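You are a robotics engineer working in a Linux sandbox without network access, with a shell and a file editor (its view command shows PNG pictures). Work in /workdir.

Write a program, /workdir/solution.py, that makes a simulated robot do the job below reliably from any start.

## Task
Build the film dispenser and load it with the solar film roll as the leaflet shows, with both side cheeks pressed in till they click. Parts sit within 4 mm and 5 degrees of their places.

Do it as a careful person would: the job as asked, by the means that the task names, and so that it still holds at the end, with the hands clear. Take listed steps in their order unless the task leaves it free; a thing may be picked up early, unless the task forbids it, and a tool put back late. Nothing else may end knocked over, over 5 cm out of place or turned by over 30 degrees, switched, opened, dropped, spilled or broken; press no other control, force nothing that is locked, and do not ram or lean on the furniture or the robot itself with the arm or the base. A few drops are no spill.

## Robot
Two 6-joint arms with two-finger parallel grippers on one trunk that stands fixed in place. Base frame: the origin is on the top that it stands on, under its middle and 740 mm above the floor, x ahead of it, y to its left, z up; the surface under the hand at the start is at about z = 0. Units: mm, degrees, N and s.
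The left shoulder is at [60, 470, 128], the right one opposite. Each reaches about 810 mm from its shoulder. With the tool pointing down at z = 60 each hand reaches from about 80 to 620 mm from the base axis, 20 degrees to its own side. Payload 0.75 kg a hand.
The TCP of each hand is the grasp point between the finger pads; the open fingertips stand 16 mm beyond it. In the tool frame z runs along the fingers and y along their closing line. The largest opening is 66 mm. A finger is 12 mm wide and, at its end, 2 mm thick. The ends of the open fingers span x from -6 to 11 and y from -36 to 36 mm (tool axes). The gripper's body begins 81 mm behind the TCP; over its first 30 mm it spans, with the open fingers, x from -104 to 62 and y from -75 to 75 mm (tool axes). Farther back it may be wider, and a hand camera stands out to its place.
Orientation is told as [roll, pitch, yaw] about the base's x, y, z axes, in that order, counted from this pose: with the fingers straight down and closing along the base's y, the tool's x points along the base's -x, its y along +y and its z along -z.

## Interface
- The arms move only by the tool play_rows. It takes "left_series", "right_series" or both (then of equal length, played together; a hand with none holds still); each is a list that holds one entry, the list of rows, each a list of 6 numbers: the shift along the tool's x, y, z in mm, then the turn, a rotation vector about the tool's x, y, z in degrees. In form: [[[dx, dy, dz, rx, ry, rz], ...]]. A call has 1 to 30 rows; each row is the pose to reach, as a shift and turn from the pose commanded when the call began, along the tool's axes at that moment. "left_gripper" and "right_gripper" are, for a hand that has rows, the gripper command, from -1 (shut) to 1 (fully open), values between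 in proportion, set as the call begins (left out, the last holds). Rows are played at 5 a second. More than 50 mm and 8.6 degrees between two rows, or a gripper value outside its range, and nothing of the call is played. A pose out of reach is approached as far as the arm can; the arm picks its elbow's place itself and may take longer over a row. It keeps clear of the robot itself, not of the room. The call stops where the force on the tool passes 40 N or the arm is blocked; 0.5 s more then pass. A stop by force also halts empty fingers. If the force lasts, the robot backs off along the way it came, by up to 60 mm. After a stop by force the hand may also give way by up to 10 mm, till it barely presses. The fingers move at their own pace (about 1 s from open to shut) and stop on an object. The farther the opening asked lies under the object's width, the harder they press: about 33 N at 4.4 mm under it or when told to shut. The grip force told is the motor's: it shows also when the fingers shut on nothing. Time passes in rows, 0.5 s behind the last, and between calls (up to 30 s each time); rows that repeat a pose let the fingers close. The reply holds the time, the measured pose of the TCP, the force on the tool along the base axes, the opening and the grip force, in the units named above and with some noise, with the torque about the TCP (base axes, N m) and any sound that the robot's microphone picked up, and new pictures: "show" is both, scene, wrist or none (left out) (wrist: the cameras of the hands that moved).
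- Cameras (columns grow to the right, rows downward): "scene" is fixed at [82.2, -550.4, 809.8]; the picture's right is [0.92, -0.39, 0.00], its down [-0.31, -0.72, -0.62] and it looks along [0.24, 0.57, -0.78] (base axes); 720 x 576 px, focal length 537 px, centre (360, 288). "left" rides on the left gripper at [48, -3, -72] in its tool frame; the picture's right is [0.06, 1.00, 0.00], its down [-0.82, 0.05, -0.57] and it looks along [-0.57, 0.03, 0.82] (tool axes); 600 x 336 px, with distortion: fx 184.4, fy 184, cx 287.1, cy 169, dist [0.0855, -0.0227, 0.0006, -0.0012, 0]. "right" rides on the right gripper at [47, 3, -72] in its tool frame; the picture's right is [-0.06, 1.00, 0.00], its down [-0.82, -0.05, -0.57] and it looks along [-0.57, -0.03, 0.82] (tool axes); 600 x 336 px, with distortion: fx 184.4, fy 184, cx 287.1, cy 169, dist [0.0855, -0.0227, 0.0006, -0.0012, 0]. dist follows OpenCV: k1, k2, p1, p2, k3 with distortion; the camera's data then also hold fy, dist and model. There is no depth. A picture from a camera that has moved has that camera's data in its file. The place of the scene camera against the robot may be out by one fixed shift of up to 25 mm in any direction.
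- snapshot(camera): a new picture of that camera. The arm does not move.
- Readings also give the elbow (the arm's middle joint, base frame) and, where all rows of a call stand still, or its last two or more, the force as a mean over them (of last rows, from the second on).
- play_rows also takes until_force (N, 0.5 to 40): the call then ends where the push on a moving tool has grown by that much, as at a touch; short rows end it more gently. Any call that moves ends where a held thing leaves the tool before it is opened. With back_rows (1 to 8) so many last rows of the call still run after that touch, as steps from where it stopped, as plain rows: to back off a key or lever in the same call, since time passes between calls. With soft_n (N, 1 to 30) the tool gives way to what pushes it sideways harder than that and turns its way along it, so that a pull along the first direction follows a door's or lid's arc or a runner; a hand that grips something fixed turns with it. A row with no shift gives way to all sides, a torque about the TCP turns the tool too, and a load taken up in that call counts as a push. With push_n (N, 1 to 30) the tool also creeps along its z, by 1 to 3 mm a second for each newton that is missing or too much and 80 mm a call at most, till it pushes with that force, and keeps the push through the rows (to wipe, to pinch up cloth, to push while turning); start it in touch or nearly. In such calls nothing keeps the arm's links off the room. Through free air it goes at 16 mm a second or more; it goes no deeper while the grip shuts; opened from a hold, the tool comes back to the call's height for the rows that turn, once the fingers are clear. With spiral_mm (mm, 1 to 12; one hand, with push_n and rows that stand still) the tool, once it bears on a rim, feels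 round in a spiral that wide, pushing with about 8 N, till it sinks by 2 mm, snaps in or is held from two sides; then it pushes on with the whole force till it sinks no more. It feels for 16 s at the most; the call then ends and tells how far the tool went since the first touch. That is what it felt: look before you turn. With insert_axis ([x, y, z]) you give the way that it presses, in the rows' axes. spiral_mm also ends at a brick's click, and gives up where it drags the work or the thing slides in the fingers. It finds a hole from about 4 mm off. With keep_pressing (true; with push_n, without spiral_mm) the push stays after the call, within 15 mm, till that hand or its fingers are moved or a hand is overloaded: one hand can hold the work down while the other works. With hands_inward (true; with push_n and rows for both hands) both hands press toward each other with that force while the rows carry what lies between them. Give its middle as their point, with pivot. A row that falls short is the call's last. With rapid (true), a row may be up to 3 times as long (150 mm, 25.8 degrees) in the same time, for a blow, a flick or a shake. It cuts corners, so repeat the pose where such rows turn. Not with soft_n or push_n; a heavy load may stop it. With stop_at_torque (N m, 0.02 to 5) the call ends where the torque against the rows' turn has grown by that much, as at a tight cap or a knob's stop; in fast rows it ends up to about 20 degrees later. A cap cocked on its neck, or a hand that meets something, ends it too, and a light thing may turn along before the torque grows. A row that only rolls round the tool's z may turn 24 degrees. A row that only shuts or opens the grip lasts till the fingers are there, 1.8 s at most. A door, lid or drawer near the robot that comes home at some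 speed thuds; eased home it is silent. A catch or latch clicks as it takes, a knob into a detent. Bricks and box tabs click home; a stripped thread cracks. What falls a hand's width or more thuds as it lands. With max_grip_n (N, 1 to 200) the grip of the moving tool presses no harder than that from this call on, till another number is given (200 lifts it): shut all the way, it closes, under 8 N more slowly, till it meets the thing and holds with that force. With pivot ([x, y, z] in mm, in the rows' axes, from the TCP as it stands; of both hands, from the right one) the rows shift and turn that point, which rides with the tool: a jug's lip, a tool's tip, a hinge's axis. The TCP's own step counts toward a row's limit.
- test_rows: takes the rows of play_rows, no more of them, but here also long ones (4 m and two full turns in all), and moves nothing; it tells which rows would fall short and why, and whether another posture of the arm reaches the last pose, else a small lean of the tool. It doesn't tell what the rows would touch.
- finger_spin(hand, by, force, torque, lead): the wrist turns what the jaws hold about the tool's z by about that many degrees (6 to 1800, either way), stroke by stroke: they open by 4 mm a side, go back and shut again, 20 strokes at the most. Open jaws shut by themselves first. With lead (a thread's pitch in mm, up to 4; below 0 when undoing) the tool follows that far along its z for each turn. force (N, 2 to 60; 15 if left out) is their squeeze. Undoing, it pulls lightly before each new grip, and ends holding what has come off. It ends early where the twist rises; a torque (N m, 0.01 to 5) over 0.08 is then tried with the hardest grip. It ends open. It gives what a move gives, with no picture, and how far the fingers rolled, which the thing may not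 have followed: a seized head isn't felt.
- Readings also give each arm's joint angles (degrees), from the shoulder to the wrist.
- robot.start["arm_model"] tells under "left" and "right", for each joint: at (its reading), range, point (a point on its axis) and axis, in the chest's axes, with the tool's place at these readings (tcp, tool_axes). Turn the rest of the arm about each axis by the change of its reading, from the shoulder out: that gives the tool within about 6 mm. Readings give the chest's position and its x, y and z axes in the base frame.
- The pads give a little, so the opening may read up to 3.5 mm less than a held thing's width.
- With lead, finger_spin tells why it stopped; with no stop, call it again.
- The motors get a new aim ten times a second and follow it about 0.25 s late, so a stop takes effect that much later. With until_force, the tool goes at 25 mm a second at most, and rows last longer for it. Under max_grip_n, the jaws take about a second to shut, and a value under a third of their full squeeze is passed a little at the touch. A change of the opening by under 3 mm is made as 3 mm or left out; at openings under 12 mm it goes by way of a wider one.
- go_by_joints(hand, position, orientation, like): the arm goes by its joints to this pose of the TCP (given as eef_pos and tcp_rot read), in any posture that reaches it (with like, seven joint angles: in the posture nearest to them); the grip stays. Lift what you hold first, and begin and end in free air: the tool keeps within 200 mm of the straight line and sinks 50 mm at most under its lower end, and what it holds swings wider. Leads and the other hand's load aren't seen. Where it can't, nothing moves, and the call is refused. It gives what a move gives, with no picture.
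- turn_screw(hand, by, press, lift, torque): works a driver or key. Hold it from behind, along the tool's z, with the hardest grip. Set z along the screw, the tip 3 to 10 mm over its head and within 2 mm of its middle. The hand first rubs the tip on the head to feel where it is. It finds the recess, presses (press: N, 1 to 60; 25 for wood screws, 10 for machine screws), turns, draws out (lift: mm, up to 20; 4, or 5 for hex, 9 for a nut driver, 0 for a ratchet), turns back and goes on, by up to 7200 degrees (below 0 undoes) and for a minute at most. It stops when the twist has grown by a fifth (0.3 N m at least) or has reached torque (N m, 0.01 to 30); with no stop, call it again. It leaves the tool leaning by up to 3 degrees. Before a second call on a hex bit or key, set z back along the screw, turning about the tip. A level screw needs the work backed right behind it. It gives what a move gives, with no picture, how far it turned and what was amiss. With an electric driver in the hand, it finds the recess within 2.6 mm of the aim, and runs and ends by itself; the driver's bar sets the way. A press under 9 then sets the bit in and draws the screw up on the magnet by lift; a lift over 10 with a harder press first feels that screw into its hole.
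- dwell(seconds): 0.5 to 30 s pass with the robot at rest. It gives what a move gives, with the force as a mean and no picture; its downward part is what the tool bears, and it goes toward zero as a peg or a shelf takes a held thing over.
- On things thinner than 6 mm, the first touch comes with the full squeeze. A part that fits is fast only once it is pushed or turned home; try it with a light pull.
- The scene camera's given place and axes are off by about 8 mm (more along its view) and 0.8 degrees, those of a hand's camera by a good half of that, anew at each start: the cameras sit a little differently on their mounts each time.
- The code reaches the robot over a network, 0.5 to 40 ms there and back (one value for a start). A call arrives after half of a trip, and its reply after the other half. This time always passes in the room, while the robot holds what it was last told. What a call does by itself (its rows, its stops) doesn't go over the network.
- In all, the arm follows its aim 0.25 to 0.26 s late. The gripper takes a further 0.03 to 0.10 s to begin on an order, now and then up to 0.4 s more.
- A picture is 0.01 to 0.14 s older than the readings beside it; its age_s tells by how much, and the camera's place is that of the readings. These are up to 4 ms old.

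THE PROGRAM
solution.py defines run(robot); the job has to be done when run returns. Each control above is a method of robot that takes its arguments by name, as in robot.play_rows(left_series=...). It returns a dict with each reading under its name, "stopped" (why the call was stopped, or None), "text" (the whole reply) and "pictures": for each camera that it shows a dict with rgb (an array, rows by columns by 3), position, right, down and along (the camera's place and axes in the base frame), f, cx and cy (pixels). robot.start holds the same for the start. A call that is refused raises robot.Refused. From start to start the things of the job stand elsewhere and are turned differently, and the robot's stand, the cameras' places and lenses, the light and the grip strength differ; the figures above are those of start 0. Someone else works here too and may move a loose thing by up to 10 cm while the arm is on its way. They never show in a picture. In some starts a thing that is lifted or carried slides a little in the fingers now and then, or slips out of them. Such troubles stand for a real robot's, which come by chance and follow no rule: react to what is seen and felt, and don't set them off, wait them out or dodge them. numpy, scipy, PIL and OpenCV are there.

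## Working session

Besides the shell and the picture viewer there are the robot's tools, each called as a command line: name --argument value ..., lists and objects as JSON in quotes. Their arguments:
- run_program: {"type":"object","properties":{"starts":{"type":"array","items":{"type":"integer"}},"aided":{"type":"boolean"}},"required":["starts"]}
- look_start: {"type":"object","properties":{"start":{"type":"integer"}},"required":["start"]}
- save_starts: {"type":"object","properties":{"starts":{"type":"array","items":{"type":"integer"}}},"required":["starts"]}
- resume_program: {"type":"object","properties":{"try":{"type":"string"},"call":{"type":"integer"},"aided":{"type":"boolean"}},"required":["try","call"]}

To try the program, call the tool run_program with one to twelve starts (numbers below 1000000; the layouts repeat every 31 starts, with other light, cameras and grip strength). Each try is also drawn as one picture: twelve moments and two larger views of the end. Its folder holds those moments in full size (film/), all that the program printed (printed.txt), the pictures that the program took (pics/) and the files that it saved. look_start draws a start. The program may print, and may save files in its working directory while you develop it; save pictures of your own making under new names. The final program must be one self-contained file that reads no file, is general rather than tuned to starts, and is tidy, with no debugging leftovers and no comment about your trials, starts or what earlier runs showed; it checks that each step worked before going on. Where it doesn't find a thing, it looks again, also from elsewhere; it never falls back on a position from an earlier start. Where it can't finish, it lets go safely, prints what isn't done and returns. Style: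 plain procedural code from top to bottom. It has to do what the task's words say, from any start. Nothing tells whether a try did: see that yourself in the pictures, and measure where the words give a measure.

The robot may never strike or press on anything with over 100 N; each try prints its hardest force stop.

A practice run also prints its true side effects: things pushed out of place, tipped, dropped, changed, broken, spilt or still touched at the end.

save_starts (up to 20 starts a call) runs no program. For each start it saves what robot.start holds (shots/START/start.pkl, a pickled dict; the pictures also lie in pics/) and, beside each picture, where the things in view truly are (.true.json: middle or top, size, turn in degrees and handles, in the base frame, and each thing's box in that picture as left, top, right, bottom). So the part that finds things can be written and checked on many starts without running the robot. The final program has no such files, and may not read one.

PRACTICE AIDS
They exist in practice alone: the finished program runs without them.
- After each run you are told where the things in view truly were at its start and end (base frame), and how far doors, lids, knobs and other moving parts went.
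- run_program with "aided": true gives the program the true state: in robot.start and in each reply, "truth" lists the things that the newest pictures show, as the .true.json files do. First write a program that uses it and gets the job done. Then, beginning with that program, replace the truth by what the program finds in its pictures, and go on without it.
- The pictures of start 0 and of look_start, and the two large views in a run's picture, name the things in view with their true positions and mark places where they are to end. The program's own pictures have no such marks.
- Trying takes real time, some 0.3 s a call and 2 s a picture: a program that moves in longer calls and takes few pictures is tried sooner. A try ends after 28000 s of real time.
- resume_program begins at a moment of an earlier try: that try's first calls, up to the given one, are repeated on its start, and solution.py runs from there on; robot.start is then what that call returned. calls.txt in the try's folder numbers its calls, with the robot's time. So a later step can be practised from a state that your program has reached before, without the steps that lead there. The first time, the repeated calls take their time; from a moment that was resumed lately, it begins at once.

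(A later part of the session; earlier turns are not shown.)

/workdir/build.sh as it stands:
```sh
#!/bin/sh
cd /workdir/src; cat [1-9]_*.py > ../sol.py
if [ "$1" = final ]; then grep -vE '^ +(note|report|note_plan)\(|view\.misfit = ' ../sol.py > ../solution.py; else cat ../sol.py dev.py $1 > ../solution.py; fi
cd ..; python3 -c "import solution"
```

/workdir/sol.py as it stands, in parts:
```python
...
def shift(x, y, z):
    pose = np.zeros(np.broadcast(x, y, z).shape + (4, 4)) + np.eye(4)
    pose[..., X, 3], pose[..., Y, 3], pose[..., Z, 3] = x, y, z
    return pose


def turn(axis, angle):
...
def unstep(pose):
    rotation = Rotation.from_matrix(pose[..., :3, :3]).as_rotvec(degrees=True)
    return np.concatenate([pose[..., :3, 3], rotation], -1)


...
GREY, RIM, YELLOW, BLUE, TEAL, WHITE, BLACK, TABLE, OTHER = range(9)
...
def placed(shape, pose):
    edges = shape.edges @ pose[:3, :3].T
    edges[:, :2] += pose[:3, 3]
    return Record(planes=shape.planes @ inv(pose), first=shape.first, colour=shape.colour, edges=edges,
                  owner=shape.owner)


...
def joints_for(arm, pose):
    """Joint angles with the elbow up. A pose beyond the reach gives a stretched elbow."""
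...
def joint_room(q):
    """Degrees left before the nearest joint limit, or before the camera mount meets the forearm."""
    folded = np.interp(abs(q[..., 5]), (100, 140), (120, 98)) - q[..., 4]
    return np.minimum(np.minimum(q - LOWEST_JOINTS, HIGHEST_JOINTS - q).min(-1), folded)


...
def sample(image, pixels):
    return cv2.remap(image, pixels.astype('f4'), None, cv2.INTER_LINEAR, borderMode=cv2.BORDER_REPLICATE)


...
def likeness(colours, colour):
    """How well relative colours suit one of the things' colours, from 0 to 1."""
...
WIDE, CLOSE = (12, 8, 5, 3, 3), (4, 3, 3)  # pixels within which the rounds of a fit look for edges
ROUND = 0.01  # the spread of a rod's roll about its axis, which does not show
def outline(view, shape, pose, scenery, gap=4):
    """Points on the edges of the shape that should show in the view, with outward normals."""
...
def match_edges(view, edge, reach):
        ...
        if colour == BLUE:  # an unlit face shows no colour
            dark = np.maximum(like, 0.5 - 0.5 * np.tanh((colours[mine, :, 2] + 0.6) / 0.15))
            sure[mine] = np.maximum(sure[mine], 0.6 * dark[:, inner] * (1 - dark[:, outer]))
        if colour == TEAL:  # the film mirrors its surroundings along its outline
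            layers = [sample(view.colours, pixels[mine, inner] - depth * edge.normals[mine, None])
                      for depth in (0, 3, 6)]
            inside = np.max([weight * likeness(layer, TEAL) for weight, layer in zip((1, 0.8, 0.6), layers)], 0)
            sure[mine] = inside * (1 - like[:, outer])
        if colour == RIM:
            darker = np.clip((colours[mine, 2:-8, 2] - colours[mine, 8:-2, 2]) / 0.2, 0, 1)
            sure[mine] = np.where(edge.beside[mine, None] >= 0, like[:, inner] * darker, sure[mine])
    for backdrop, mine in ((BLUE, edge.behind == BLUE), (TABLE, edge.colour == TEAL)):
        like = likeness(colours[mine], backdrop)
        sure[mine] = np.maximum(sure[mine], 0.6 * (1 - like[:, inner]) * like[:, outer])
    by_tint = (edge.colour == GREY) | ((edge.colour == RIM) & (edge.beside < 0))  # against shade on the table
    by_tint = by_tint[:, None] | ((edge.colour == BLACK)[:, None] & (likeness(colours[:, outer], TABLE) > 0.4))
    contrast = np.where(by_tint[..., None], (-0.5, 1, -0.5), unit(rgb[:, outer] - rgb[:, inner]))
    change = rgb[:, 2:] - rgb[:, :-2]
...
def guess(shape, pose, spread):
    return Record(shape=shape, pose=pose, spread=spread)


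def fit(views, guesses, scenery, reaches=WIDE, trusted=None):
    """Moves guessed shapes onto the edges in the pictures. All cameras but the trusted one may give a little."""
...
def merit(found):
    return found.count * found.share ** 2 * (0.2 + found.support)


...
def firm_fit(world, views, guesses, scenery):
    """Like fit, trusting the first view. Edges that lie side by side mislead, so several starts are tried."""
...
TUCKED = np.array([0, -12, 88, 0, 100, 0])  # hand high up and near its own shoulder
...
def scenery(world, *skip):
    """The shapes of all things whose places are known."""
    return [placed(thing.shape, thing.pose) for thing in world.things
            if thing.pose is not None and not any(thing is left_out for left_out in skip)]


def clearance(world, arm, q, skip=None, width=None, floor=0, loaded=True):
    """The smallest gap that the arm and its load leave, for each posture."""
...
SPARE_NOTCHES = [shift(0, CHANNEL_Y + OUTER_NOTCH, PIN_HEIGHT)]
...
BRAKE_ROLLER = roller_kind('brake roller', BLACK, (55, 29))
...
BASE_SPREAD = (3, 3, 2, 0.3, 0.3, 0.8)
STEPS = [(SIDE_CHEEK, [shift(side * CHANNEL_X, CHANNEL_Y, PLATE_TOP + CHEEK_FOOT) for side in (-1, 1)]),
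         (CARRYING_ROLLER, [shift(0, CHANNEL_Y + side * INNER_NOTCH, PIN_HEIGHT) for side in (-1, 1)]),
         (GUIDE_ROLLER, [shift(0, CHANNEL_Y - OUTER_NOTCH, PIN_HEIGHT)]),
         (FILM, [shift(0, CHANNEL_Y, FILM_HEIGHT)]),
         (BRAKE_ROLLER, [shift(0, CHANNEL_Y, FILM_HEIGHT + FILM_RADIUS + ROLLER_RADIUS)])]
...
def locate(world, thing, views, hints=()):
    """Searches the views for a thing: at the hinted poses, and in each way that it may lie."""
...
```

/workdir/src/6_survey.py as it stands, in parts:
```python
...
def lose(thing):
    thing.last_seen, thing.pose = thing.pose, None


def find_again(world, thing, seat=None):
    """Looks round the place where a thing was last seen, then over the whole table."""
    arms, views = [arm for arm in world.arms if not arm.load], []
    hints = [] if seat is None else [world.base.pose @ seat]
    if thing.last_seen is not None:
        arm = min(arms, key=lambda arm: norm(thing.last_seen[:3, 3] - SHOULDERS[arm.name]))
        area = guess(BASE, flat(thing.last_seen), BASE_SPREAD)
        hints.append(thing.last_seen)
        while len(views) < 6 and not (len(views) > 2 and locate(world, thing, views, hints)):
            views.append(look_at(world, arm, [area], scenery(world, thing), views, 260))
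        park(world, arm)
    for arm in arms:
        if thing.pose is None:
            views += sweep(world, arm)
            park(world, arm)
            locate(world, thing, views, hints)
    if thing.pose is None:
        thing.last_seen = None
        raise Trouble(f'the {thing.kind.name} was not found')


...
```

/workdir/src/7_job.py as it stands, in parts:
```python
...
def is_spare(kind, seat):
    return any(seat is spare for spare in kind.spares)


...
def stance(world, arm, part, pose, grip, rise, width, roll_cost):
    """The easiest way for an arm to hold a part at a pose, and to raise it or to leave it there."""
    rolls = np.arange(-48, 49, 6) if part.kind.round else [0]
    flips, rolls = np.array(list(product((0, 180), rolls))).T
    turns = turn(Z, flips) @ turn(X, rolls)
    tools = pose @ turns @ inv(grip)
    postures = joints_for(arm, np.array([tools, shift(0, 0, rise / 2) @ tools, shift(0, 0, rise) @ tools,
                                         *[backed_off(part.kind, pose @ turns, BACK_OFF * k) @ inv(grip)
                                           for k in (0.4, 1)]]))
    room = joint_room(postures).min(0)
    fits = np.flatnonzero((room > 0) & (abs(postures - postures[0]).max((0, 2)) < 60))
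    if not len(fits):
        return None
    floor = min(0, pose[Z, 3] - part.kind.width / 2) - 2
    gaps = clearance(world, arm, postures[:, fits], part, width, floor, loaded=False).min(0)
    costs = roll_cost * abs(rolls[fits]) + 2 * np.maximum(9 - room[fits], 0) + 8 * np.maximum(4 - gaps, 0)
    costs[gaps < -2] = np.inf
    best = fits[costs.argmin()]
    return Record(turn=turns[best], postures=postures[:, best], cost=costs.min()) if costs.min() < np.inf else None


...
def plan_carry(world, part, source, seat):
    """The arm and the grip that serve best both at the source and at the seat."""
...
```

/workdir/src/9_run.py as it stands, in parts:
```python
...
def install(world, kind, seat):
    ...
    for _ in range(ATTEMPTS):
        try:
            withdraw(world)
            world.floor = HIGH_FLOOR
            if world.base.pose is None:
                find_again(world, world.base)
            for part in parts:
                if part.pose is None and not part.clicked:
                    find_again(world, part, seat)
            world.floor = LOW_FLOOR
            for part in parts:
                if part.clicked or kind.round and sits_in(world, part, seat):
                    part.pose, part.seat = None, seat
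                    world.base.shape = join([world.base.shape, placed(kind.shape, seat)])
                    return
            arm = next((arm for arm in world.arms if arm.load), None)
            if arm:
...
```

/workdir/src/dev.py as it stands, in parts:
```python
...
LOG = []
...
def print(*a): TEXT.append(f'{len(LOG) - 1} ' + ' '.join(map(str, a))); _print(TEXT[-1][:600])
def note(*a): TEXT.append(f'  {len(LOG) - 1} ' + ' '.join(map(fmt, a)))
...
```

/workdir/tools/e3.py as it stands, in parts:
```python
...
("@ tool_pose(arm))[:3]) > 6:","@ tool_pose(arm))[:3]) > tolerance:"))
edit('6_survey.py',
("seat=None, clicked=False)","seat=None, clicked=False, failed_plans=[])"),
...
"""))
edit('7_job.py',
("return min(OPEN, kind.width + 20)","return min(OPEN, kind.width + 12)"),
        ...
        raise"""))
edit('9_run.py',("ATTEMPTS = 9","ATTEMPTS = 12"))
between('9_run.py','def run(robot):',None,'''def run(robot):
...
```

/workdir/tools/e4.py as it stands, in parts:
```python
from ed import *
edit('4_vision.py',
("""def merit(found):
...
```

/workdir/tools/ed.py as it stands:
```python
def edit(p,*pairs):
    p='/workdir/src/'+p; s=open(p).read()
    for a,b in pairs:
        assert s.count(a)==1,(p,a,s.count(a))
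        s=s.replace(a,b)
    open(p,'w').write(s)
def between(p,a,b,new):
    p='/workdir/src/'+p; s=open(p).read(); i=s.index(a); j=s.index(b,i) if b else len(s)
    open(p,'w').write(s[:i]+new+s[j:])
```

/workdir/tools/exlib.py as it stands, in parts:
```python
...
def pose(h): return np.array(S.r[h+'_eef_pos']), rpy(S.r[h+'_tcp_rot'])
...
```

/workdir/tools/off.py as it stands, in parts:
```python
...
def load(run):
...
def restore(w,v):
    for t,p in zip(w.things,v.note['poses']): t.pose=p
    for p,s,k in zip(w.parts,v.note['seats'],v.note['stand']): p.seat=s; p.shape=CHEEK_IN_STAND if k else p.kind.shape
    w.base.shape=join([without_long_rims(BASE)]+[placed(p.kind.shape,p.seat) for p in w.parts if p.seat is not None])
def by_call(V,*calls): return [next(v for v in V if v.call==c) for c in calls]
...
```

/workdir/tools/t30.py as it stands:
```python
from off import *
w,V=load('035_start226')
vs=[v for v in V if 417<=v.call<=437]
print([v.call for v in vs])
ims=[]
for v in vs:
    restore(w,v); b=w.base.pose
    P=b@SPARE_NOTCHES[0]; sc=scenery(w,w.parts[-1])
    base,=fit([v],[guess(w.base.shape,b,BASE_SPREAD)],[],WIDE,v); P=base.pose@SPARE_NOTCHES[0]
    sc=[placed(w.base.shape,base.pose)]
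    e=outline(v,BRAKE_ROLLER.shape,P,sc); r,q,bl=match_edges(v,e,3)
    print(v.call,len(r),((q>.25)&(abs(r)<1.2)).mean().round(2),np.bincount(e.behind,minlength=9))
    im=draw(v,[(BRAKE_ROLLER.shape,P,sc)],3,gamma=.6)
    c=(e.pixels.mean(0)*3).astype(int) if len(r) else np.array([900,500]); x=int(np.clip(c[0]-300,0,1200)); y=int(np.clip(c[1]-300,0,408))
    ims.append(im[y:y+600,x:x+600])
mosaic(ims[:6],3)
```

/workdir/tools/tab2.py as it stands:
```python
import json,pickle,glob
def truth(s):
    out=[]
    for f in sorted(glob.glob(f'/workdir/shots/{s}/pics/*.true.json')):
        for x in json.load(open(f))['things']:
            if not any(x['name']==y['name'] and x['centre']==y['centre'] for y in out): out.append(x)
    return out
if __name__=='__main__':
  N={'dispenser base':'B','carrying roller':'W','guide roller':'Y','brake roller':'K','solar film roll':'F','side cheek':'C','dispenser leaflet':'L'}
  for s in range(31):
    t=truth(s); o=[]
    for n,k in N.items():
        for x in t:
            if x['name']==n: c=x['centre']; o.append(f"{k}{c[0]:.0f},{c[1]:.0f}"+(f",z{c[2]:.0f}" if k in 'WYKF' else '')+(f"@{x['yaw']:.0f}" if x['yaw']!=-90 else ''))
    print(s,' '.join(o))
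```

View /workdir/view/c.png

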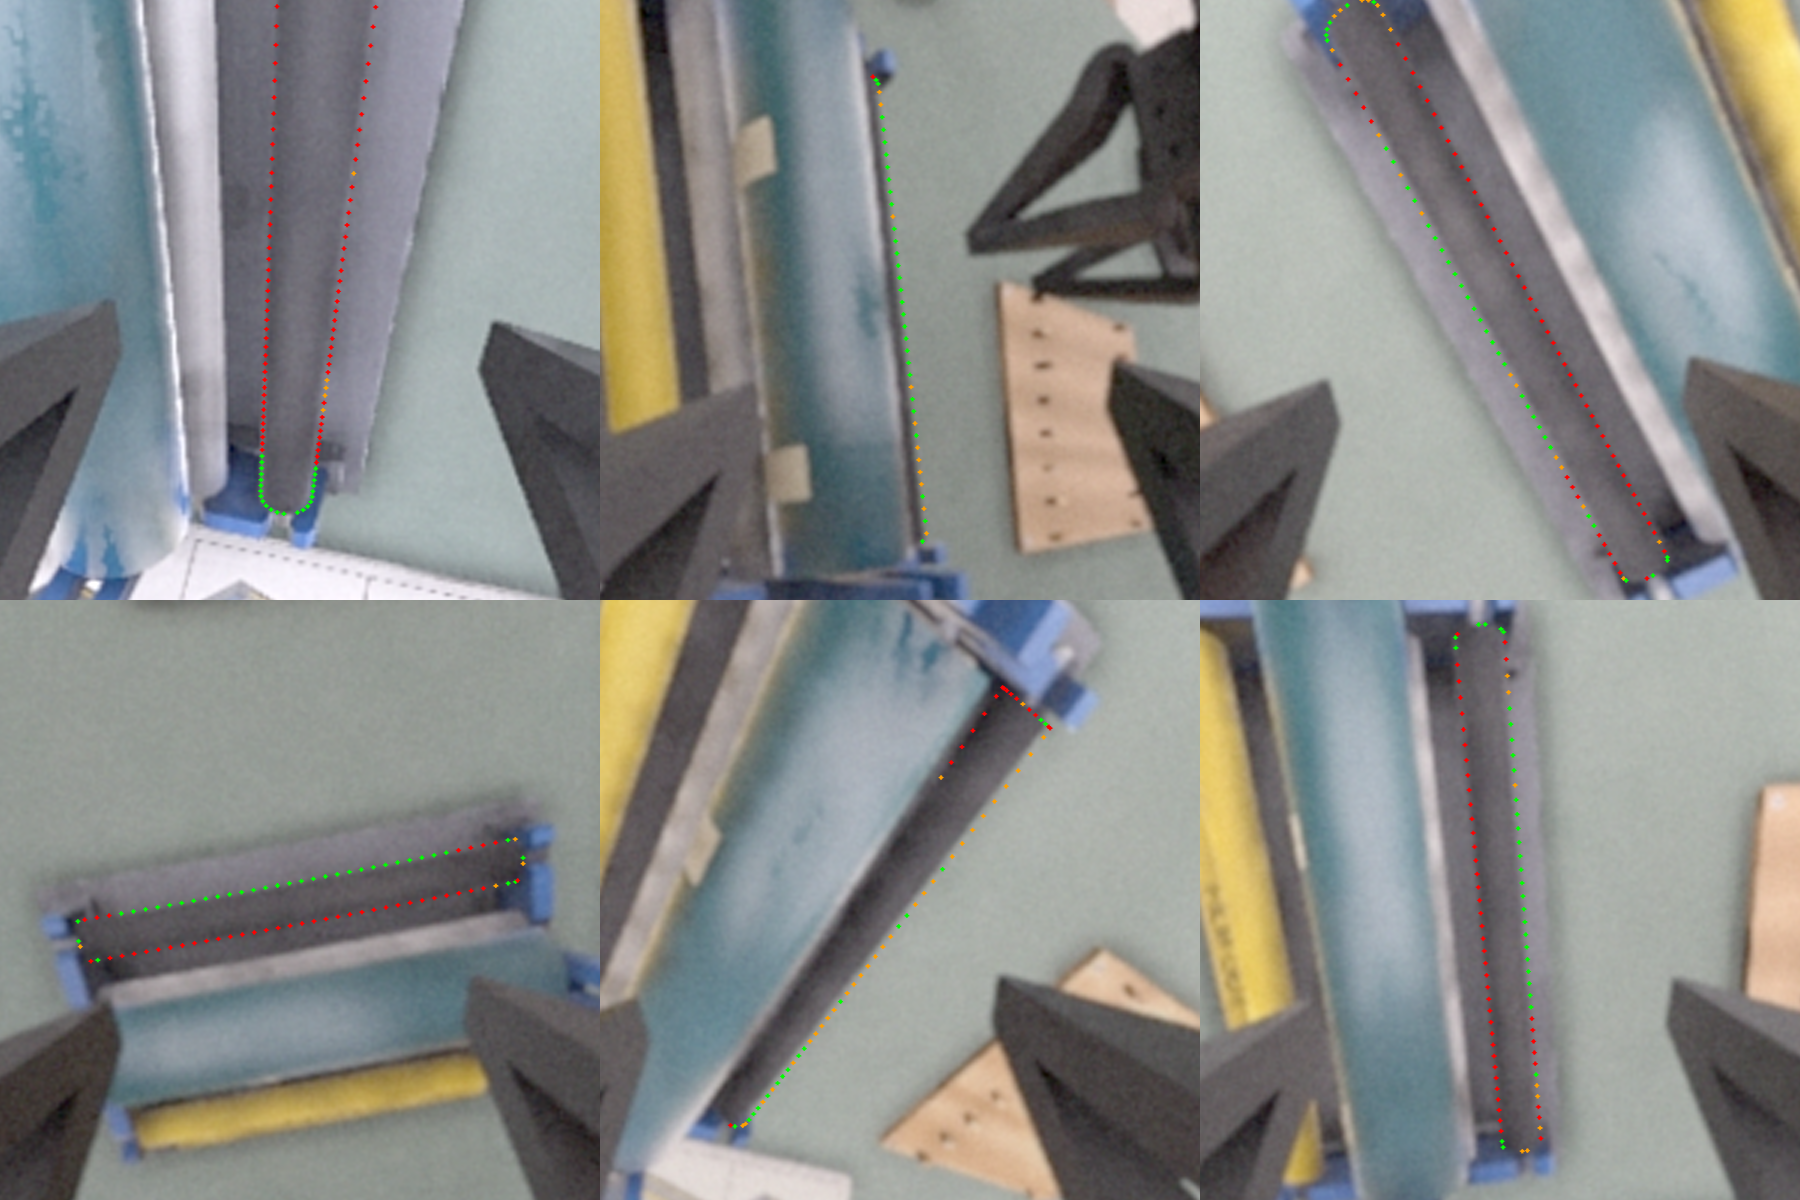

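```bash
cd /workdir/tools && cat > t31.py <<'EOF'
from off import *
w,V=load('035_start226')
vs=[v for v in V if 417<=v.call<=437]
for v in vs:
    restore(w,v); b=w.base.pose
    base,=fit([v],[guess(w.base.shape,b,BASE_SPREAD)],[],WIDE,v); P=base.pose@SPARE_NOTCHES[0]
    sc=[placed(w.base.shape,base.pose)]
    e=outline(v,BRAKE_ROLLER.shape,P,sc)
    off=np.arange(-6,7.1,1); px=e.pixels[:,None]+e.normals[:,None]*off[:,None]; c=sample(v.colours,px); g=sample(v.image,px)
    for side in(-1,1):
        m=(e.behind==GREY)&(e.points[:,Y]*side>0)&(abs(e.points[:,X])<110)
        if m.sum()>5: print(v.call,side,m.sum(),'lvl',c[m,:,2].mean(0),'\n      green',g[m,:,1].mean(0).round(0),'sd',(c[m,8,2]-c[m,4,2]).std().round(3),'like',likeness(c[m],BLACK).mean(0)[[4,8]], 'rb',c[m][:,[4,9],:2].mean(0).ravel())
EOF
./py t31.py
```

```text
418 -1 43 lvl [-0.9  -0.94 -0.99 -1.03 -1.06 -1.03 -0.94 -0.89 -0.9  -0.92 -0.93 -0.94 -0.94 -0.96] 
      green [55. 53. 50. 47. 46. 48. 53. 56. 56. 55. 54. 54. 53. 53.] sd 0.178 like [0.99 0.98] rb [0.11 0.12 0.1  0.14]
418 1 45 lvl [-0.86 -0.88 -0.89 -0.88 -0.8  -0.72 -0.67 -0.66 -0.64 -0.62 -0.6  -0.57 -0.53 -0.51] 
      green [58. 57. 56. 57. 62. 68. 72. 73. 75. 76. 78. 81. 84. 87.] sd 0.14 like [0.98 0.85] rb [0.12 0.13 0.09 0.15]
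425 -1 42 lvl [-0.93 -0.98 -1.03 -1.09 -1.12 -1.12 -1.06 -0.98 -0.92 -0.9  -0.9  -0.89 -0.88 -0.89] 
      green [56. 53. 50. 47. 45. 45. 48. 53. 57. 59. 59. 59. 60. 60.] sd 0.127 like [0.99 0.98] rb [0.12 0.12 0.1  0.14]
425 1 41 lvl [-0.83 -0.85 -0.86 -0.84 -0.75 -0.64 -0.54 -0.49 -0.46 -0.44 -0.42 -0.39 -0.36 -0.34] 
      green [ 63.  62.  61.  62.  68.  78.  87.  92.  95.  97.  99. 102. 105. 107.] sd 0.091 like [0.97 0.49] rb [0.12 0.13 0.1  0.15]
429 -1 31 lvl [-0.85 -0.88 -0.92 -0.97 -1.01 -1.01 -0.97 -0.92 -0.9  -0.9  -0.91 -0.92 -0.93 -0.88] 
      green [41. 40. 38. 36. 34. 34. 36. 38. 39. 39. 39. 38. 38. 40.] sd 0.101 like [0.99 0.99] rb [0.11 0.12 0.11 0.14]
429 1 32 lvl [-0.83 -0.84 -0.85 -0.85 -0.82 -0.72 -0.59 -0.5  -0.45 -0.42 -0.4  -0.37 -0.34 -0.32] 
      green [42. 42. 41. 41. 43. 48. 56. 62. 65. 68. 70. 72. 74. 76.] sd 0.056 like [0.98 0.47] rb [0.12 0.12 0.1  0.14]
434 -1 35 lvl [-0.95 -1.   -1.06 -1.12 -1.16 -1.13 -1.03 -0.93 -0.88 -0.87 -0.87 -0.87 -0.87 -0.85] 
      green [50. 47. 44. 41. 39. 40. 45. 51. 54. 55. 55. 55. 55. 56.] sd 0.157 like [0.99 0.98] rb [0.11 0.13 0.1  0.13]
434 1 35 lvl [-0.87 -0.84 -0.84 -0.82 -0.76 -0.64 -0.53 -0.46 -0.42 -0.4  -0.37 -0.35 -0.34 -0.33] 
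      green [55. 56. 57. 57. 62. 70. 80. 86. 90. 93. 95. 97. 99. 99.] sd 0.104 like [0.97 0.4 ] rb [0.12 0.13 0.1  0.15]
436 -1 40 lvl [-0.97 -1.04 -1.1  -1.16 -1.18 -1.14 -1.03 -0.93 -0.88 -0.85 -0.83 -0.81 -0.8  -0.79] 
      green [37. 34. 32. 30. 29. 30. 35. 40. 43. 44. 45. 46. 47. 47.] sd 0.196 like [0.98 0.98] rb [0.11 0.12 0.1  0.14]
436 1 41 lvl [-0.79 -0.8  -0.8  -0.8  -0.73 -0.6  -0.46 -0.38 -0.33 -0.31 -0.28 -0.26 -0.24 -0.23] 
      green [46. 46. 46. 46. 50. 58. 68. 74. 78. 80. 82. 84. 86. 87.] sd 0.082 like [0.96 0.19] rb [0.12 0.13 0.1  0.15]
```

```bash
cd /workdir/tools && cat > e_.py <<'EOF'
from ed import edit
edit('4_vision.py',
("""        if colour == RIM:
            darker""",
"""        if colour == BLACK:  # the base's plate in the shade looks black too, only less so
            lighter = np.clip((colours[mine, outer, 2] - colours[mine, inner, 2]) / 0.2, 0, 1)
            sure[mine] = np.maximum(sure[mine], (edge.behind[mine, None] == GREY) * like[:, inner] * lighter)
        if colour == RIM:
            darker"""))
EOF
python3 e_.py && cd .. && ./build.sh && cd tools && ./py t30.py && cat > t32.py <<'EOF'
from off import *
import sol
w,V=load('035_start226')
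sol.report=lambda tag,f,a=False:print('   ',tag,unstep(inv(w.base.pose@SPARE_NOTCHES[0])@f.pose)[:3],f.count,round(f.share,2),round(f.support,2),round(merit(f)))
p=w.parts[-1]
v=by_call(V,418,419); restore(w,v[0]); p.pose=None
f,b=firm_fit(w,v,[guess(p.shape,w.base.pose@SPARE_NOTCHES[0],(1.5,4,4,ROUND,2,2)),guess(w.base.shape,w.base.pose,BASE_SPREAD)],scenery(w,p,w.base))
print('seated',unstep(inv(b.pose@SPARE_NOTCHES[0])@f.pose),f.count,f.share,f.support)
vs=[v for v in V if 425<=v.call<=432]; restore(w,vs[0]); p.pose=None
print(locate(w,p,vs,[w.base.pose@STEPS[-1][1][0]]))
# reach
v=[v for v in V if v.call>=390][0]; v=[x for x in V if x.call>=390 and x.note['loads'][0]][0]; restore(w,v)
a=w.arms[0]; a.grip=v.note['loads'][0][1]; print(v.call,unstep(inv(a.grip)))
for a_ in w.arms: a_.q=TUCKED*1.
seat=STEPS[-1][1][0]
for g in (inv(turn(Y,175)@shift(0,0,-9)),a.grip):
  pose=w.base.pose@seat; rolls=np.arange(-48,49,6); flips,rolls=np.array(list(product((0,180),rolls))).T; turns=turn(Z,flips)@turn(X,rolls); tools=pose@turns@inv(g)
  P=joints_for(a,np.array([tools,shift(0,0,55)@tools,pose@turns@shift(0,0,70)@inv(g)])); room=joint_room(P).min(0)
  gaps=clearance(w,a,P,p,30,-2,loaded=False).min(0)
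  for k in np.argsort(-room)[:5]: print(flips[k],rolls[k],room[k].round(1),gaps[k].round(1),P[:,k,2])
EOF
./py t32.py
```

```text
[418, 419, 425, 429, 432, 434, 436]
418 113 0.59 [88  4  0 20  0  0  0  1  0]
419 41 0.71 [ 0  0  0  5  0  0  0 36  0]
425 112 0.63 [83  8  0 21  0  0  0  0  0]
429 80 0.76 [64  4  0 12  0  0  0  0  0]
432 62 0.26 [ 5  1  0 17  0  0  0 39  0]
434 87 0.82 [70  4  0 13  0  0  0  0  0]
436 99 0.83 [81  5  0 13  0  0  0  0  0]
seated [ 1.21 -1.1  -2.6  -0.74  0.13 -0.24] 125 0.8620689655172413 0.8541260474283584
    locate brake roller [122.03  -0.6  -22.21] 88 0.66 0.31 20
    locate brake roller [ -2.03  -0.32 -19.72] 165 0.81 0.38 63
    locate brake roller [  1.14 -57.64  85.67] 63 0.27 0.26 2
True
391 [ -2.16   0.     7.56   0.   175.26   0.  ]
0 -42 23.4 -3.8 [71.35 64.53 79.69]
180 42 22.9 -3.8 [65.29 57.88 74.1 ]
0 -36 20.6 -2.4 [63.88 55.64 70.42]
180 48 19.3 -5.1 [71.97 65.85 82.28]
0 -48 15.0 -5.1 [77.66 71.88 87.58]
0 -42 23.5 -5.1 [71.22 64.44 79.63]
180 42 22.6 -5.1 [64.98 57.59 73.89]
0 -36 20.6 -3.8 [63.79 55.59 70.41]
180 48 19.5 -6.3 [71.65 65.54 82.04]
0 -48 15.1 -6.3 [77.49 71.75 87.49]
```

```bash
cd /workdir/tools && sed -i 's/for k in np.argsort(-room)\[:5\]: print(flips\[k\],rolls\[k\],room\[k\].round(1),gaps\[k\].round(1),P\[:,k,2\])/for k in np.flatnonzero((room>-8)\&(gaps>-5)): print(flips[k],rolls[k],room[k].round(1),gaps[k].round(1),P[1,k])/; s/print(locate(w,p,vs,\[w.base.pose@STEPS\[-1\]\[1\]\[0\]\]))/print(locate(w,p,vs,[w.base.pose@STEPS[-1][1][0],w.base.pose@SPARE_NOTCHES[0]]))/' t32.py && ./py t32.py
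```

```text
seated [ 1.21 -1.1  -2.6  -0.74  0.13 -0.24] 125 0.8620689655172413 0.8541260474283584
    locate brake roller [122.03  -0.6  -22.21] 88 0.66 0.31 20
    locate brake roller [ -2.03  -0.32 -19.72] 165 0.81 0.38 63
    locate brake roller [-0.61 -0.35  1.24] 230 0.83 0.63 131
    locate brake roller [  1.14 -57.64  85.67] 63 0.27 0.26 2
True
391 [ -2.16   0.     7.56   0.   175.26   0.  ]
0 -42 23.4 -3.8 [-64.1   31.46  64.53 -15.97  44.1  -60.45]
0 -36 20.6 -2.4 [-64.85  35.11  55.64 -10.71  54.34 -64.87]
0 -30 9.2 -0.7 [-65.62  40.3   44.18  -6.91  65.9  -67.71]
180 30 -1.9 -0.7 [-62.14  46.34  33.08 -17.8   75.86 117.86]
180 36 12.8 -2.4 [-61.28  39.56  47.79 -22.45  63.55 123.27]
180 42 22.9 -3.8 [-60.45  35.33  57.88 -28.62  53.8  129.81]
0 -36 20.6 -3.8 [-64.93  35.26  55.59 -10.95  54.34 -64.78]
0 -30 9.2 -2.1 [-65.69  40.41  44.2   -7.14  65.86 -67.67]
180 30 -2.3 -2.1 [-62.12  46.63  32.75 -17.56  75.78 117.81]
180 36 12.5 -3.8 [-61.28  39.83  47.5  -22.21  63.42 123.17]
```

```bash
cd /workdir/tools && cat > e_.py <<'EOF'
from ed import edit
edit('7_job.py',
("""    room = joint_room(postures).min(0)
    fits = np.flatnonzero((room > 0) &""",
"""    room = joint_room(postures).min(0)
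    slack = 2.5 if arm.load else 0  # a grip never comes out quite as planned
    fits = np.flatnonzero((room > -slack) &"""),
("costs[gaps < -2] = np.inf", "costs[gaps < -2 - slack] = np.inf"))
edit('6_survey.py',
("def find_again(world, thing, seat=None):", "def find_again(world, thing, seats=()):"),
("    hints = [] if seat is None else [world.base.pose @ seat]\n", "    hints = [world.base.pose @ seat for seat in seats]\n"))
edit('9_run.py',
("find_again(world, part, seat)", "find_again(world, part, [seat, *kind.spares] if kind.round else [seat])"))
EOF
python3 e_.py; cat ../src/x_drop.py; cat > ../src/x_spare.py <<'EOF'

# experiment: the brake roller always goes by way of the spare notch; on even calls it is also forgotten there
_choose_plan = choose_plan
DONE = []
def choose_plan(world, kind, seat):
    if kind is BRAKE_ROLLER and not DONE:
        part = world.parts[-1]
        plan = plan_carry(world, part, part.pose, kind.spares[0])
        if plan.cost < np.inf: return plan
    return _choose_plan(world, kind, seat)
_put_in = put_in
def put_in(world, arm):
    spare = arm.load.kind is BRAKE_ROLLER and is_spare(BRAKE_ROLLER, arm.goal); part = arm.load
    try: _put_in(world, arm)
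    finally:
        if spare and not arm.load: DONE.append(1)
    if spare and len(LOG) % 2:
        lose(part); part.last_seen = part.last_seen @ shift(0, 30, 30); note('forgotten')
EOF
cd .. && ./build.sh x_spare.py
```

```text
# fault injection: drop parts while they are lifted or carried
import sys
DROPS = {'side cheek': 1, 'carrying roller': 2, 'guide roller': 1, 'film roll': 1, 'brake roller': 1}
LAST_STEP = 5
del STEPS[LAST_STEP:]
_follow = follow; RNG = []
def follow(world, arm, path, touching=False):
    if not RNG: RNG.append(np.random.default_rng(int(abs(world.robot.start['left_eef_pos'][0] * 10 + world.robot.start['right_eef_pos'][1] * 1000))))
    f = sys._getframe(1); names = (f.f_code.co_name, f.f_back.f_code.co_name); rng = RNG[0]
    if arm.load and DROPS.get(arm.load.kind.name) and not getattr(arm.load, 'dropped', 0) and (names == ('slide', 'take') and rng.random() < .35 or names == ('travel', 'put_in')):
        DROPS[arm.load.kind.name] -= 1; arm.load.dropped = 1
        k = len(path) if names[1] == 'take' else rng.integers(2, len(path) + 1)
        aims = [q - arm.errors[:6] + friction_band(arm, q)[0] for q in path]
        play(world, arm, aims[:max(k - 4, 1)])
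        play(world, arm, aims[max(k - 4, 1):k] + [aims[k - 1]], **{arm.name + '_gripper': 1})
        play(world, arm, [arm.aim] * 7, **{arm.name + '_gripper': -1})
        raise Trouble(f'INJECTED drop in {names[1]} at {tool_pose(arm)[:3, 3].round()}')
    return _follow(world, arm, path, touching)
```

run_program --starts '[226,208,210,200,203,206,217,220]' --aided true

```text
start 226: the program ran to its end; ended at 1594 s after 620 calls; force stops 0; side effects: none; picture: runs/036_start226/film.png
truly, at the start (base frame, mm): dispenser base middle [305.0, -125.0, 12.0], turned 3.0 degrees; carrying roller middle [91.0, 190.0, 11.0], turned -93.0 degrees; guide roller middle [307.0, 3.0, 11.0], turned 179.0 degrees; brake roller middle [368.0, 200.0, 20.0], turned -90.0 degrees; carrying roller middle [551.0, 275.0, 11.0], turned 91.0 degrees; solar film roll middle [245.0, -430.0, 36.0], turned -90.0 degrees; side cheek middle [405.0, -375.0, 69.0], turned -90.0 degrees; side cheek middle [405.0, -445.0, 69.0], turned -90.0 degrees; dispenser leaflet middle [608.0, -101.0, 133.0], turned -86.0 degrees
truly, at the end (base frame, mm): dispenser base middle [305.0, -125.0, 12.0], turned 3.0 degrees; carrying roller middle [307.0, -145.0, 43.0], turned -177.0 degrees; guide roller middle [307.0, -182.0, 43.0], turned 3.0 degrees; brake roller middle [300.0, -63.0, 43.0], turned -177.0 degrees; carrying roller middle [305.0, -100.0, 43.0], turned -177.0 degrees; solar film roll middle [301.0, -123.0, 73.0], turned -177.0 degrees; side cheek middle [177.0, -128.0, 69.0], turned 3.0 degrees; side cheek middle [432.0, -116.0, 69.0], turned 3.0 degrees; roller wax tub middle [650.0, 430.0, 45.0], turned -72.0 degrees; core plug box middle [660.0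, -640.0, 26.0], turned -99.0 degrees
413 While fitting the brake roller: something is in the way of the right hand.
437 While fitting the brake roller: the brake roller is not where it was.
466 While fitting the brake roller: something is in the way of the right hand.
488 While fitting the brake roller: the brake roller is not where it was.
509 While fitting the brake roller: the brake roller is not where it was.
527 While fitting the brake roller: the brake roller is not where it was.
542 While fitting the brake roller: the brake roller is not where it was.
558 While fitting the brake roller: the brake roller is not where it was.
575 While fitting the brake roller: the brake roller is not where it was.
597 While fitting the brake roller: the brake roller is not where it was.
618 While fitting the brake roller: the brake roller is not where it was.
618 Giving up, because the brake roller could not be fitted. Not fitted: brake roller.
620 calls 621 pictures 165 cpu 213 time 1594.2

start 208: the program ran to its end; ended at 1856 s after 722 calls; force stops 0; side effects: none; picture: runs/036_start208/film.png
truly, at the start (base frame, mm): dispenser base middle [256.0, -196.0, 12.0], turned -174.0 degrees; carrying roller middle [129.0, 153.0, 11.0], turned 99.0 degrees; guide roller middle [313.0, 200.0, 20.0], turned -90.0 degrees; brake roller middle [368.0, 200.0, 20.0], turned -90.0 degrees; carrying roller middle [423.0, 200.0, 20.0], turned -90.0 degrees; solar film roll middle [292.0, -586.0, 27.0], turned 179.0 degrees; side cheek middle [405.0, -375.0, 69.0], turned -90.0 degrees; side cheek middle [405.0, -445.0, 69.0], turned -90.0 degrees; dispenser leaflet middle [606.0, -159.0, 133.0], turned -86.0 degrees
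truly, at the end (base frame, mm): dispenser base middle [256.0, -196.0, 12.0], turned -174.0 degrees; carrying roller middle [260.0, -220.0, 43.0], turned 7.0 degrees; guide roller middle [251.0, -139.0, 43.0], turned 7.0 degrees; brake roller middle [255.0, -198.0, 112.0], turned -174.0 degrees; carrying roller middle [255.0, -176.0, 43.0], turned 6.0 degrees; solar film roll middle [256.0, -198.0, 74.0], turned 6.0 degrees; side cheek middle [129.0, -213.0, 69.0], turned 7.0 degrees; side cheek middle [383.0, -184.0, 69.0], turned 6.0 degrees; roller wax tub middle [650.0, 430.0, 45.0], turned -72.0 degrees; core plug box middle [660.0, -640.0, 26.0], turned -99.0 degrees; dispenser leaflet middle [606.0, -159.0, 133.0], turned -86.0 degrees
465 While fitting the brake roller: the brake roller was not found.
493 While fitting the brake roller: the brake roller is not where it was.
541 While fitting the brake roller: the brake roller is not where it was.
591 While fitting the brake roller: the brake roller is not where it was.
607 While fitting the brake roller: the brake roller is not where it was.
649 While fitting the brake roller: the brake roller was not found.
722 The dispenser is built and loaded.
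722 calls 723 pictures 224 cpu 284 time 1856.1

start 210: the program ran to its end; ended at 1227 s after 571 calls; force stops 0; side effects: none; picture: runs/036_start210/film.png
truly, at the start (base frame, mm): dispenser base middle [402.0, -114.0, 12.0], turned 108.0 degrees; carrying roller middle [308.0, 250.0, 20.0], turned -90.0 degrees; guide roller middle [363.0, 250.0, 20.0], turned -90.0 degrees; brake roller middle [126.0, 146.0, 11.0], turned 110.0 degrees; carrying roller middle [473.0, 250.0, 20.0], turned -90.0 degrees; solar film roll middle [115.0, -302.0, 27.0], turned -19.0 degrees; side cheek middle [455.0, -325.0, 69.0], turned -90.0 degrees; side cheek middle [455.0, -395.0, 69.0], turned -90.0 degrees; dispenser leaflet middle [661.0, -137.0, 133.0], turned -91.0 degrees
truly, at the end (base frame, mm): dispenser base middle [402.0, -114.0, 12.0], turned 108.0 degrees; carrying roller middle [379.0, -122.0, 43.0], turned -72.0 degrees; guide roller middle [456.0, -97.0, 43.0], turned -72.0 degrees; brake roller middle [400.0, -116.0, 111.0], turned 108.0 degrees; carrying roller middle [422.0, -110.0, 43.0], turned -72.0 degrees; solar film roll middle [400.0, -116.0, 74.0], turned -72.0 degrees; side cheek middle [439.0, -237.0, 69.0], turned -72.0 degrees; side cheek middle [361.0, 7.0, 69.0], turned -72.0 degrees; roller wax tub middle [700.0, 480.0, 45.0], turned -72.0 degrees
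232 While fitting the carrying roller: something is in the way of the left hand.
305 While fitting the carrying roller: the pins do not go into their notches.
571 The dispenser is built and loaded.
571 calls 572 pictures 164 cpu 177 time 1226.6

start 200: the program ran to its end; ended at 1125 s after 484 calls; force stops 0; side effects: none; picture: runs/036_start200/film.png
truly, at the start (base frame, mm): dispenser base middle [241.0, -30.0, 12.0], turned 87.0 degrees; carrying roller middle [258.0, 300.0, 20.0], turned -90.0 degrees; guide roller middle [314.0, 398.0, 20.0], turned -93.0 degrees; brake roller middle [368.0, 300.0, 20.0], turned -90.0 degrees; carrying roller middle [523.0, 336.0, 16.0], turned -134.0 degrees; solar film roll middle [172.0, -314.0, 34.0], turned -24.0 degrees; side cheek middle [405.0, -275.0, 69.0], turned -90.0 degrees; side cheek middle [405.0, -345.0, 69.0], turned -90.0 degrees; dispenser leaflet middle [589.0, -16.0, 133.0], turned -84.0 degrees
truly, at the end (base frame, mm): dispenser base middle [241.0, -30.0, 12.0], turned 87.0 degrees; carrying roller middle [261.0, -30.0, 43.0], turned 87.0 degrees; guide roller middle [298.0, -31.0, 43.0], turned 87.0 degrees; brake roller middle [238.0, -28.0, 111.0], turned 87.0 degrees; carrying roller middle [216.0, -29.0, 43.0], turned 87.0 degrees; solar film roll middle [239.0, -28.0, 73.0], turned -93.0 degrees; side cheek middle [244.0, 98.0, 69.0], turned -93.0 degrees; side cheek middle [233.0, -158.0, 69.0], turned -93.0 degrees; roller wax tub middle [650.0, 530.0, 45.0], turned -72.0 degrees; core plug box middle [660.0, -540.0, 26.0], turned -99.0 degrees
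484 The dispenser is built and loaded.
484 calls 485 pictures 145 cpu 173 time 1125.2

start 203: the program ran to its end; ended at 910 s after 386 calls; force stops 0; side effects: none; picture: runs/036_start203/film.png
truly, at the start (base frame, mm): dispenser base middle [269.0, -50.0, 12.0], turned -170.0 degrees; carrying roller middle [308.0, 250.0, 20.0], turned -90.0 degrees; guide roller middle [103.0, 200.0, 11.0], turned 127.0 degrees; brake roller middle [418.0, 250.0, 20.0], turned -90.0 degrees; carrying roller middle [473.0, 250.0, 20.0], turned -90.0 degrees; solar film roll middle [266.0, -350.0, 36.0], turned -5.0 degrees; side cheek middle [455.0, -325.0, 69.0], turned -90.0 degrees; side cheek middle [455.0, -395.0, 69.0], turned -90.0 degrees; dispenser leaflet middle [638.0, -25.0, 133.0], turned -80.0 degrees
truly, at the end (base frame, mm): dispenser base middle [269.0, -50.0, 12.0], turned -170.0 degrees; carrying roller middle [274.0, -75.0, 43.0], turned 10.0 degrees; guide roller middle [261.0, 6.0, 43.0], turned -170.0 degrees; brake roller middle [271.0, -53.0, 111.0], turned 10.0 degrees; carrying roller middle [265.0, -30.0, 43.0], turned 10.0 degrees; solar film roll middle [271.0, -52.0, 73.0], turned 10.0 degrees; side cheek middle [143.0, -75.0, 69.0], turned 10.0 degrees; side cheek middle [396.0, -30.0, 69.0], turned 10.0 degrees; roller wax tub middle [700.0, 480.0, 45.0], turned -72.0 degrees
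386 The dispenser is built and loaded.
386 calls 387 pictures 111 cpu 119 time 909.5

start 206: the program ran to its end; ended at 1019 s after 444 calls; force stops 0; side effects: none; picture: runs/036_start206/film.png
truly, at the start (base frame, mm): dispenser base middle [338.0, -128.0, 12.0], turned -86.0 degrees; carrying roller middle [71.0, 222.0, 11.0], turned 74.0 degrees; guide roller middle [174.0, -164.0, 11.0], turned 94.0 degrees; brake roller middle [368.0, 200.0, 20.0], turned -90.0 degrees; carrying roller middle [423.0, 200.0, 20.0], turned -90.0 degrees; solar film roll middle [245.0, -430.0, 36.0], turned -90.0 degrees; side cheek middle [405.0, -375.0, 69.0], turned -90.0 degrees; side cheek middle [405.0, -445.0, 69.0], turned -90.0 degrees; dispenser leaflet middle [595.0, -57.0, 133.0], turned -83.0 degrees
truly, at the end (base frame, mm): dispenser base middle [338.0, -128.0, 12.0], turned -86.0 degrees; carrying roller middle [318.0, -128.0, 43.0], turned 94.0 degrees; guide roller middle [281.0, -133.0, 43.0], turned -86.0 degrees; brake roller middle [341.0, -128.0, 111.0], turned 94.0 degrees; carrying roller middle [363.0, -124.0, 43.0], turned -86.0 degrees; solar film roll middle [340.0, -128.0, 73.0], turned -86.0 degrees; side cheek middle [350.0, -256.0, 69.0], turned 94.0 degrees; side cheek middle [330.0, 0.0, 69.0], turned -86.0 degrees; roller wax tub middle [650.0, 430.0, 45.0], turned -72.0 degrees; core plug box middle [660.0, -640.0, 26.0], turned -99.0 degrees
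306 While fitting the film roll: the film roll is not where it was.
444 The dispenser is built and loaded.
444 calls 445 pictures 128 cpu 132 time 1019.3

start 217: the program ran to its end; ended at 941 s after 422 calls; force stops 0; side effects: none; picture: runs/036_start217/film.png
truly, at the start (base frame, mm): dispenser base middle [275.0, -67.0, 12.0], turned 173.0 degrees; carrying roller middle [218.0, 287.0, 11.0], turned -92.0 degrees; guide roller middle [313.0, 300.0, 20.0], turned -90.0 degrees; brake roller middle [368.0, 300.0, 20.0], turned -90.0 degrees; carrying roller middle [423.0, 300.0, 20.0], turned -90.0 degrees; solar film roll middle [178.0, -311.0, 34.0], turned 160.0 degrees; side cheek middle [405.0, -275.0, 69.0], turned -90.0 degrees; side cheek middle [405.0, -345.0, 69.0], turned -90.0 degrees; dispenser leaflet middle [597.0, -6.0, 133.0], turned -85.0 degrees
truly, at the end (base frame, mm): dispenser base middle [275.0, -67.0, 12.0], turned 173.0 degrees; carrying roller middle [276.0, -47.0, 43.0], turned -7.0 degrees; guide roller middle [283.0, -11.0, 43.0], turned -7.0 degrees; brake roller middle [274.0, -69.0, 111.0], turned 173.0 degrees; carrying roller middle [273.0, -92.0, 43.0], turned 173.0 degrees; solar film roll middle [276.0, -69.0, 73.0], turned 173.0 degrees; side cheek middle [401.0, -85.0, 69.0], turned -7.0 degrees; side cheek middle [147.0, -54.0, 69.0], turned -7.0 degrees; core plug box middle [660.0, -540.0, 26.0], turned -99.0 degrees
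157 While fitting the carrying roller: the carrying roller is not where it was.
422 The dispenser is built and loaded.
422 calls 423 pictures 124 cpu 127 time 941.0

start 220: the program ran to its end; ended at 1086 s after 470 calls; force stops 0; side effects: none; picture: runs/036_start220/film.png
truly, at the start (base frame, mm): dispenser base middle [210.0, 1.0, 12.0], turned 88.0 degrees; carrying roller middle [208.0, 350.0, 20.0], turned -90.0 degrees; guide roller middle [263.0, 350.0, 20.0], turned -90.0 degrees; brake roller middle [444.0, 310.0, 11.0], turned -91.0 degrees; carrying roller middle [373.0, 350.0, 20.0], turned -90.0 degrees; solar film roll middle [121.0, -264.0, 34.0], turned 7.0 degrees; side cheek middle [355.0, -225.0, 69.0], turned -90.0 degrees; side cheek middle [355.0, -295.0, 69.0], turned -90.0 degrees; dispenser leaflet middle [575.0, 16.0, 133.0], turned -91.0 degrees; roller wax tub middle [600.0, 580.0, 45.0], turned -72.0 degrees
truly, at the end (base frame, mm): dispenser base middle [210.0, 1.0, 12.0], turned 88.0 degrees; carrying roller middle [185.0, 3.0, 43.0], turned 88.0 degrees; guide roller middle [267.0, 1.0, 43.0], turned 88.0 degrees; brake roller middle [207.0, 2.0, 111.0], turned 88.0 degrees; carrying roller middle [230.0, 1.0, 43.0], turned 88.0 degrees; solar film roll middle [207.0, 4.0, 73.0], turned 88.0 degrees; side cheek middle [203.0, -127.0, 69.0], turned -92.0 degrees; side cheek middle [211.0, 129.0, 69.0], turned -92.0 degrees; roller wax tub middle [600.0, 580.0, 45.0], turned -72.0 degrees; core plug box middle [610.0, -490.0, 26.0], turned -99.0 degrees
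470 The dispenser is built and loaded.
470 calls 471 pictures 132 cpu 150 time 1086.4
```

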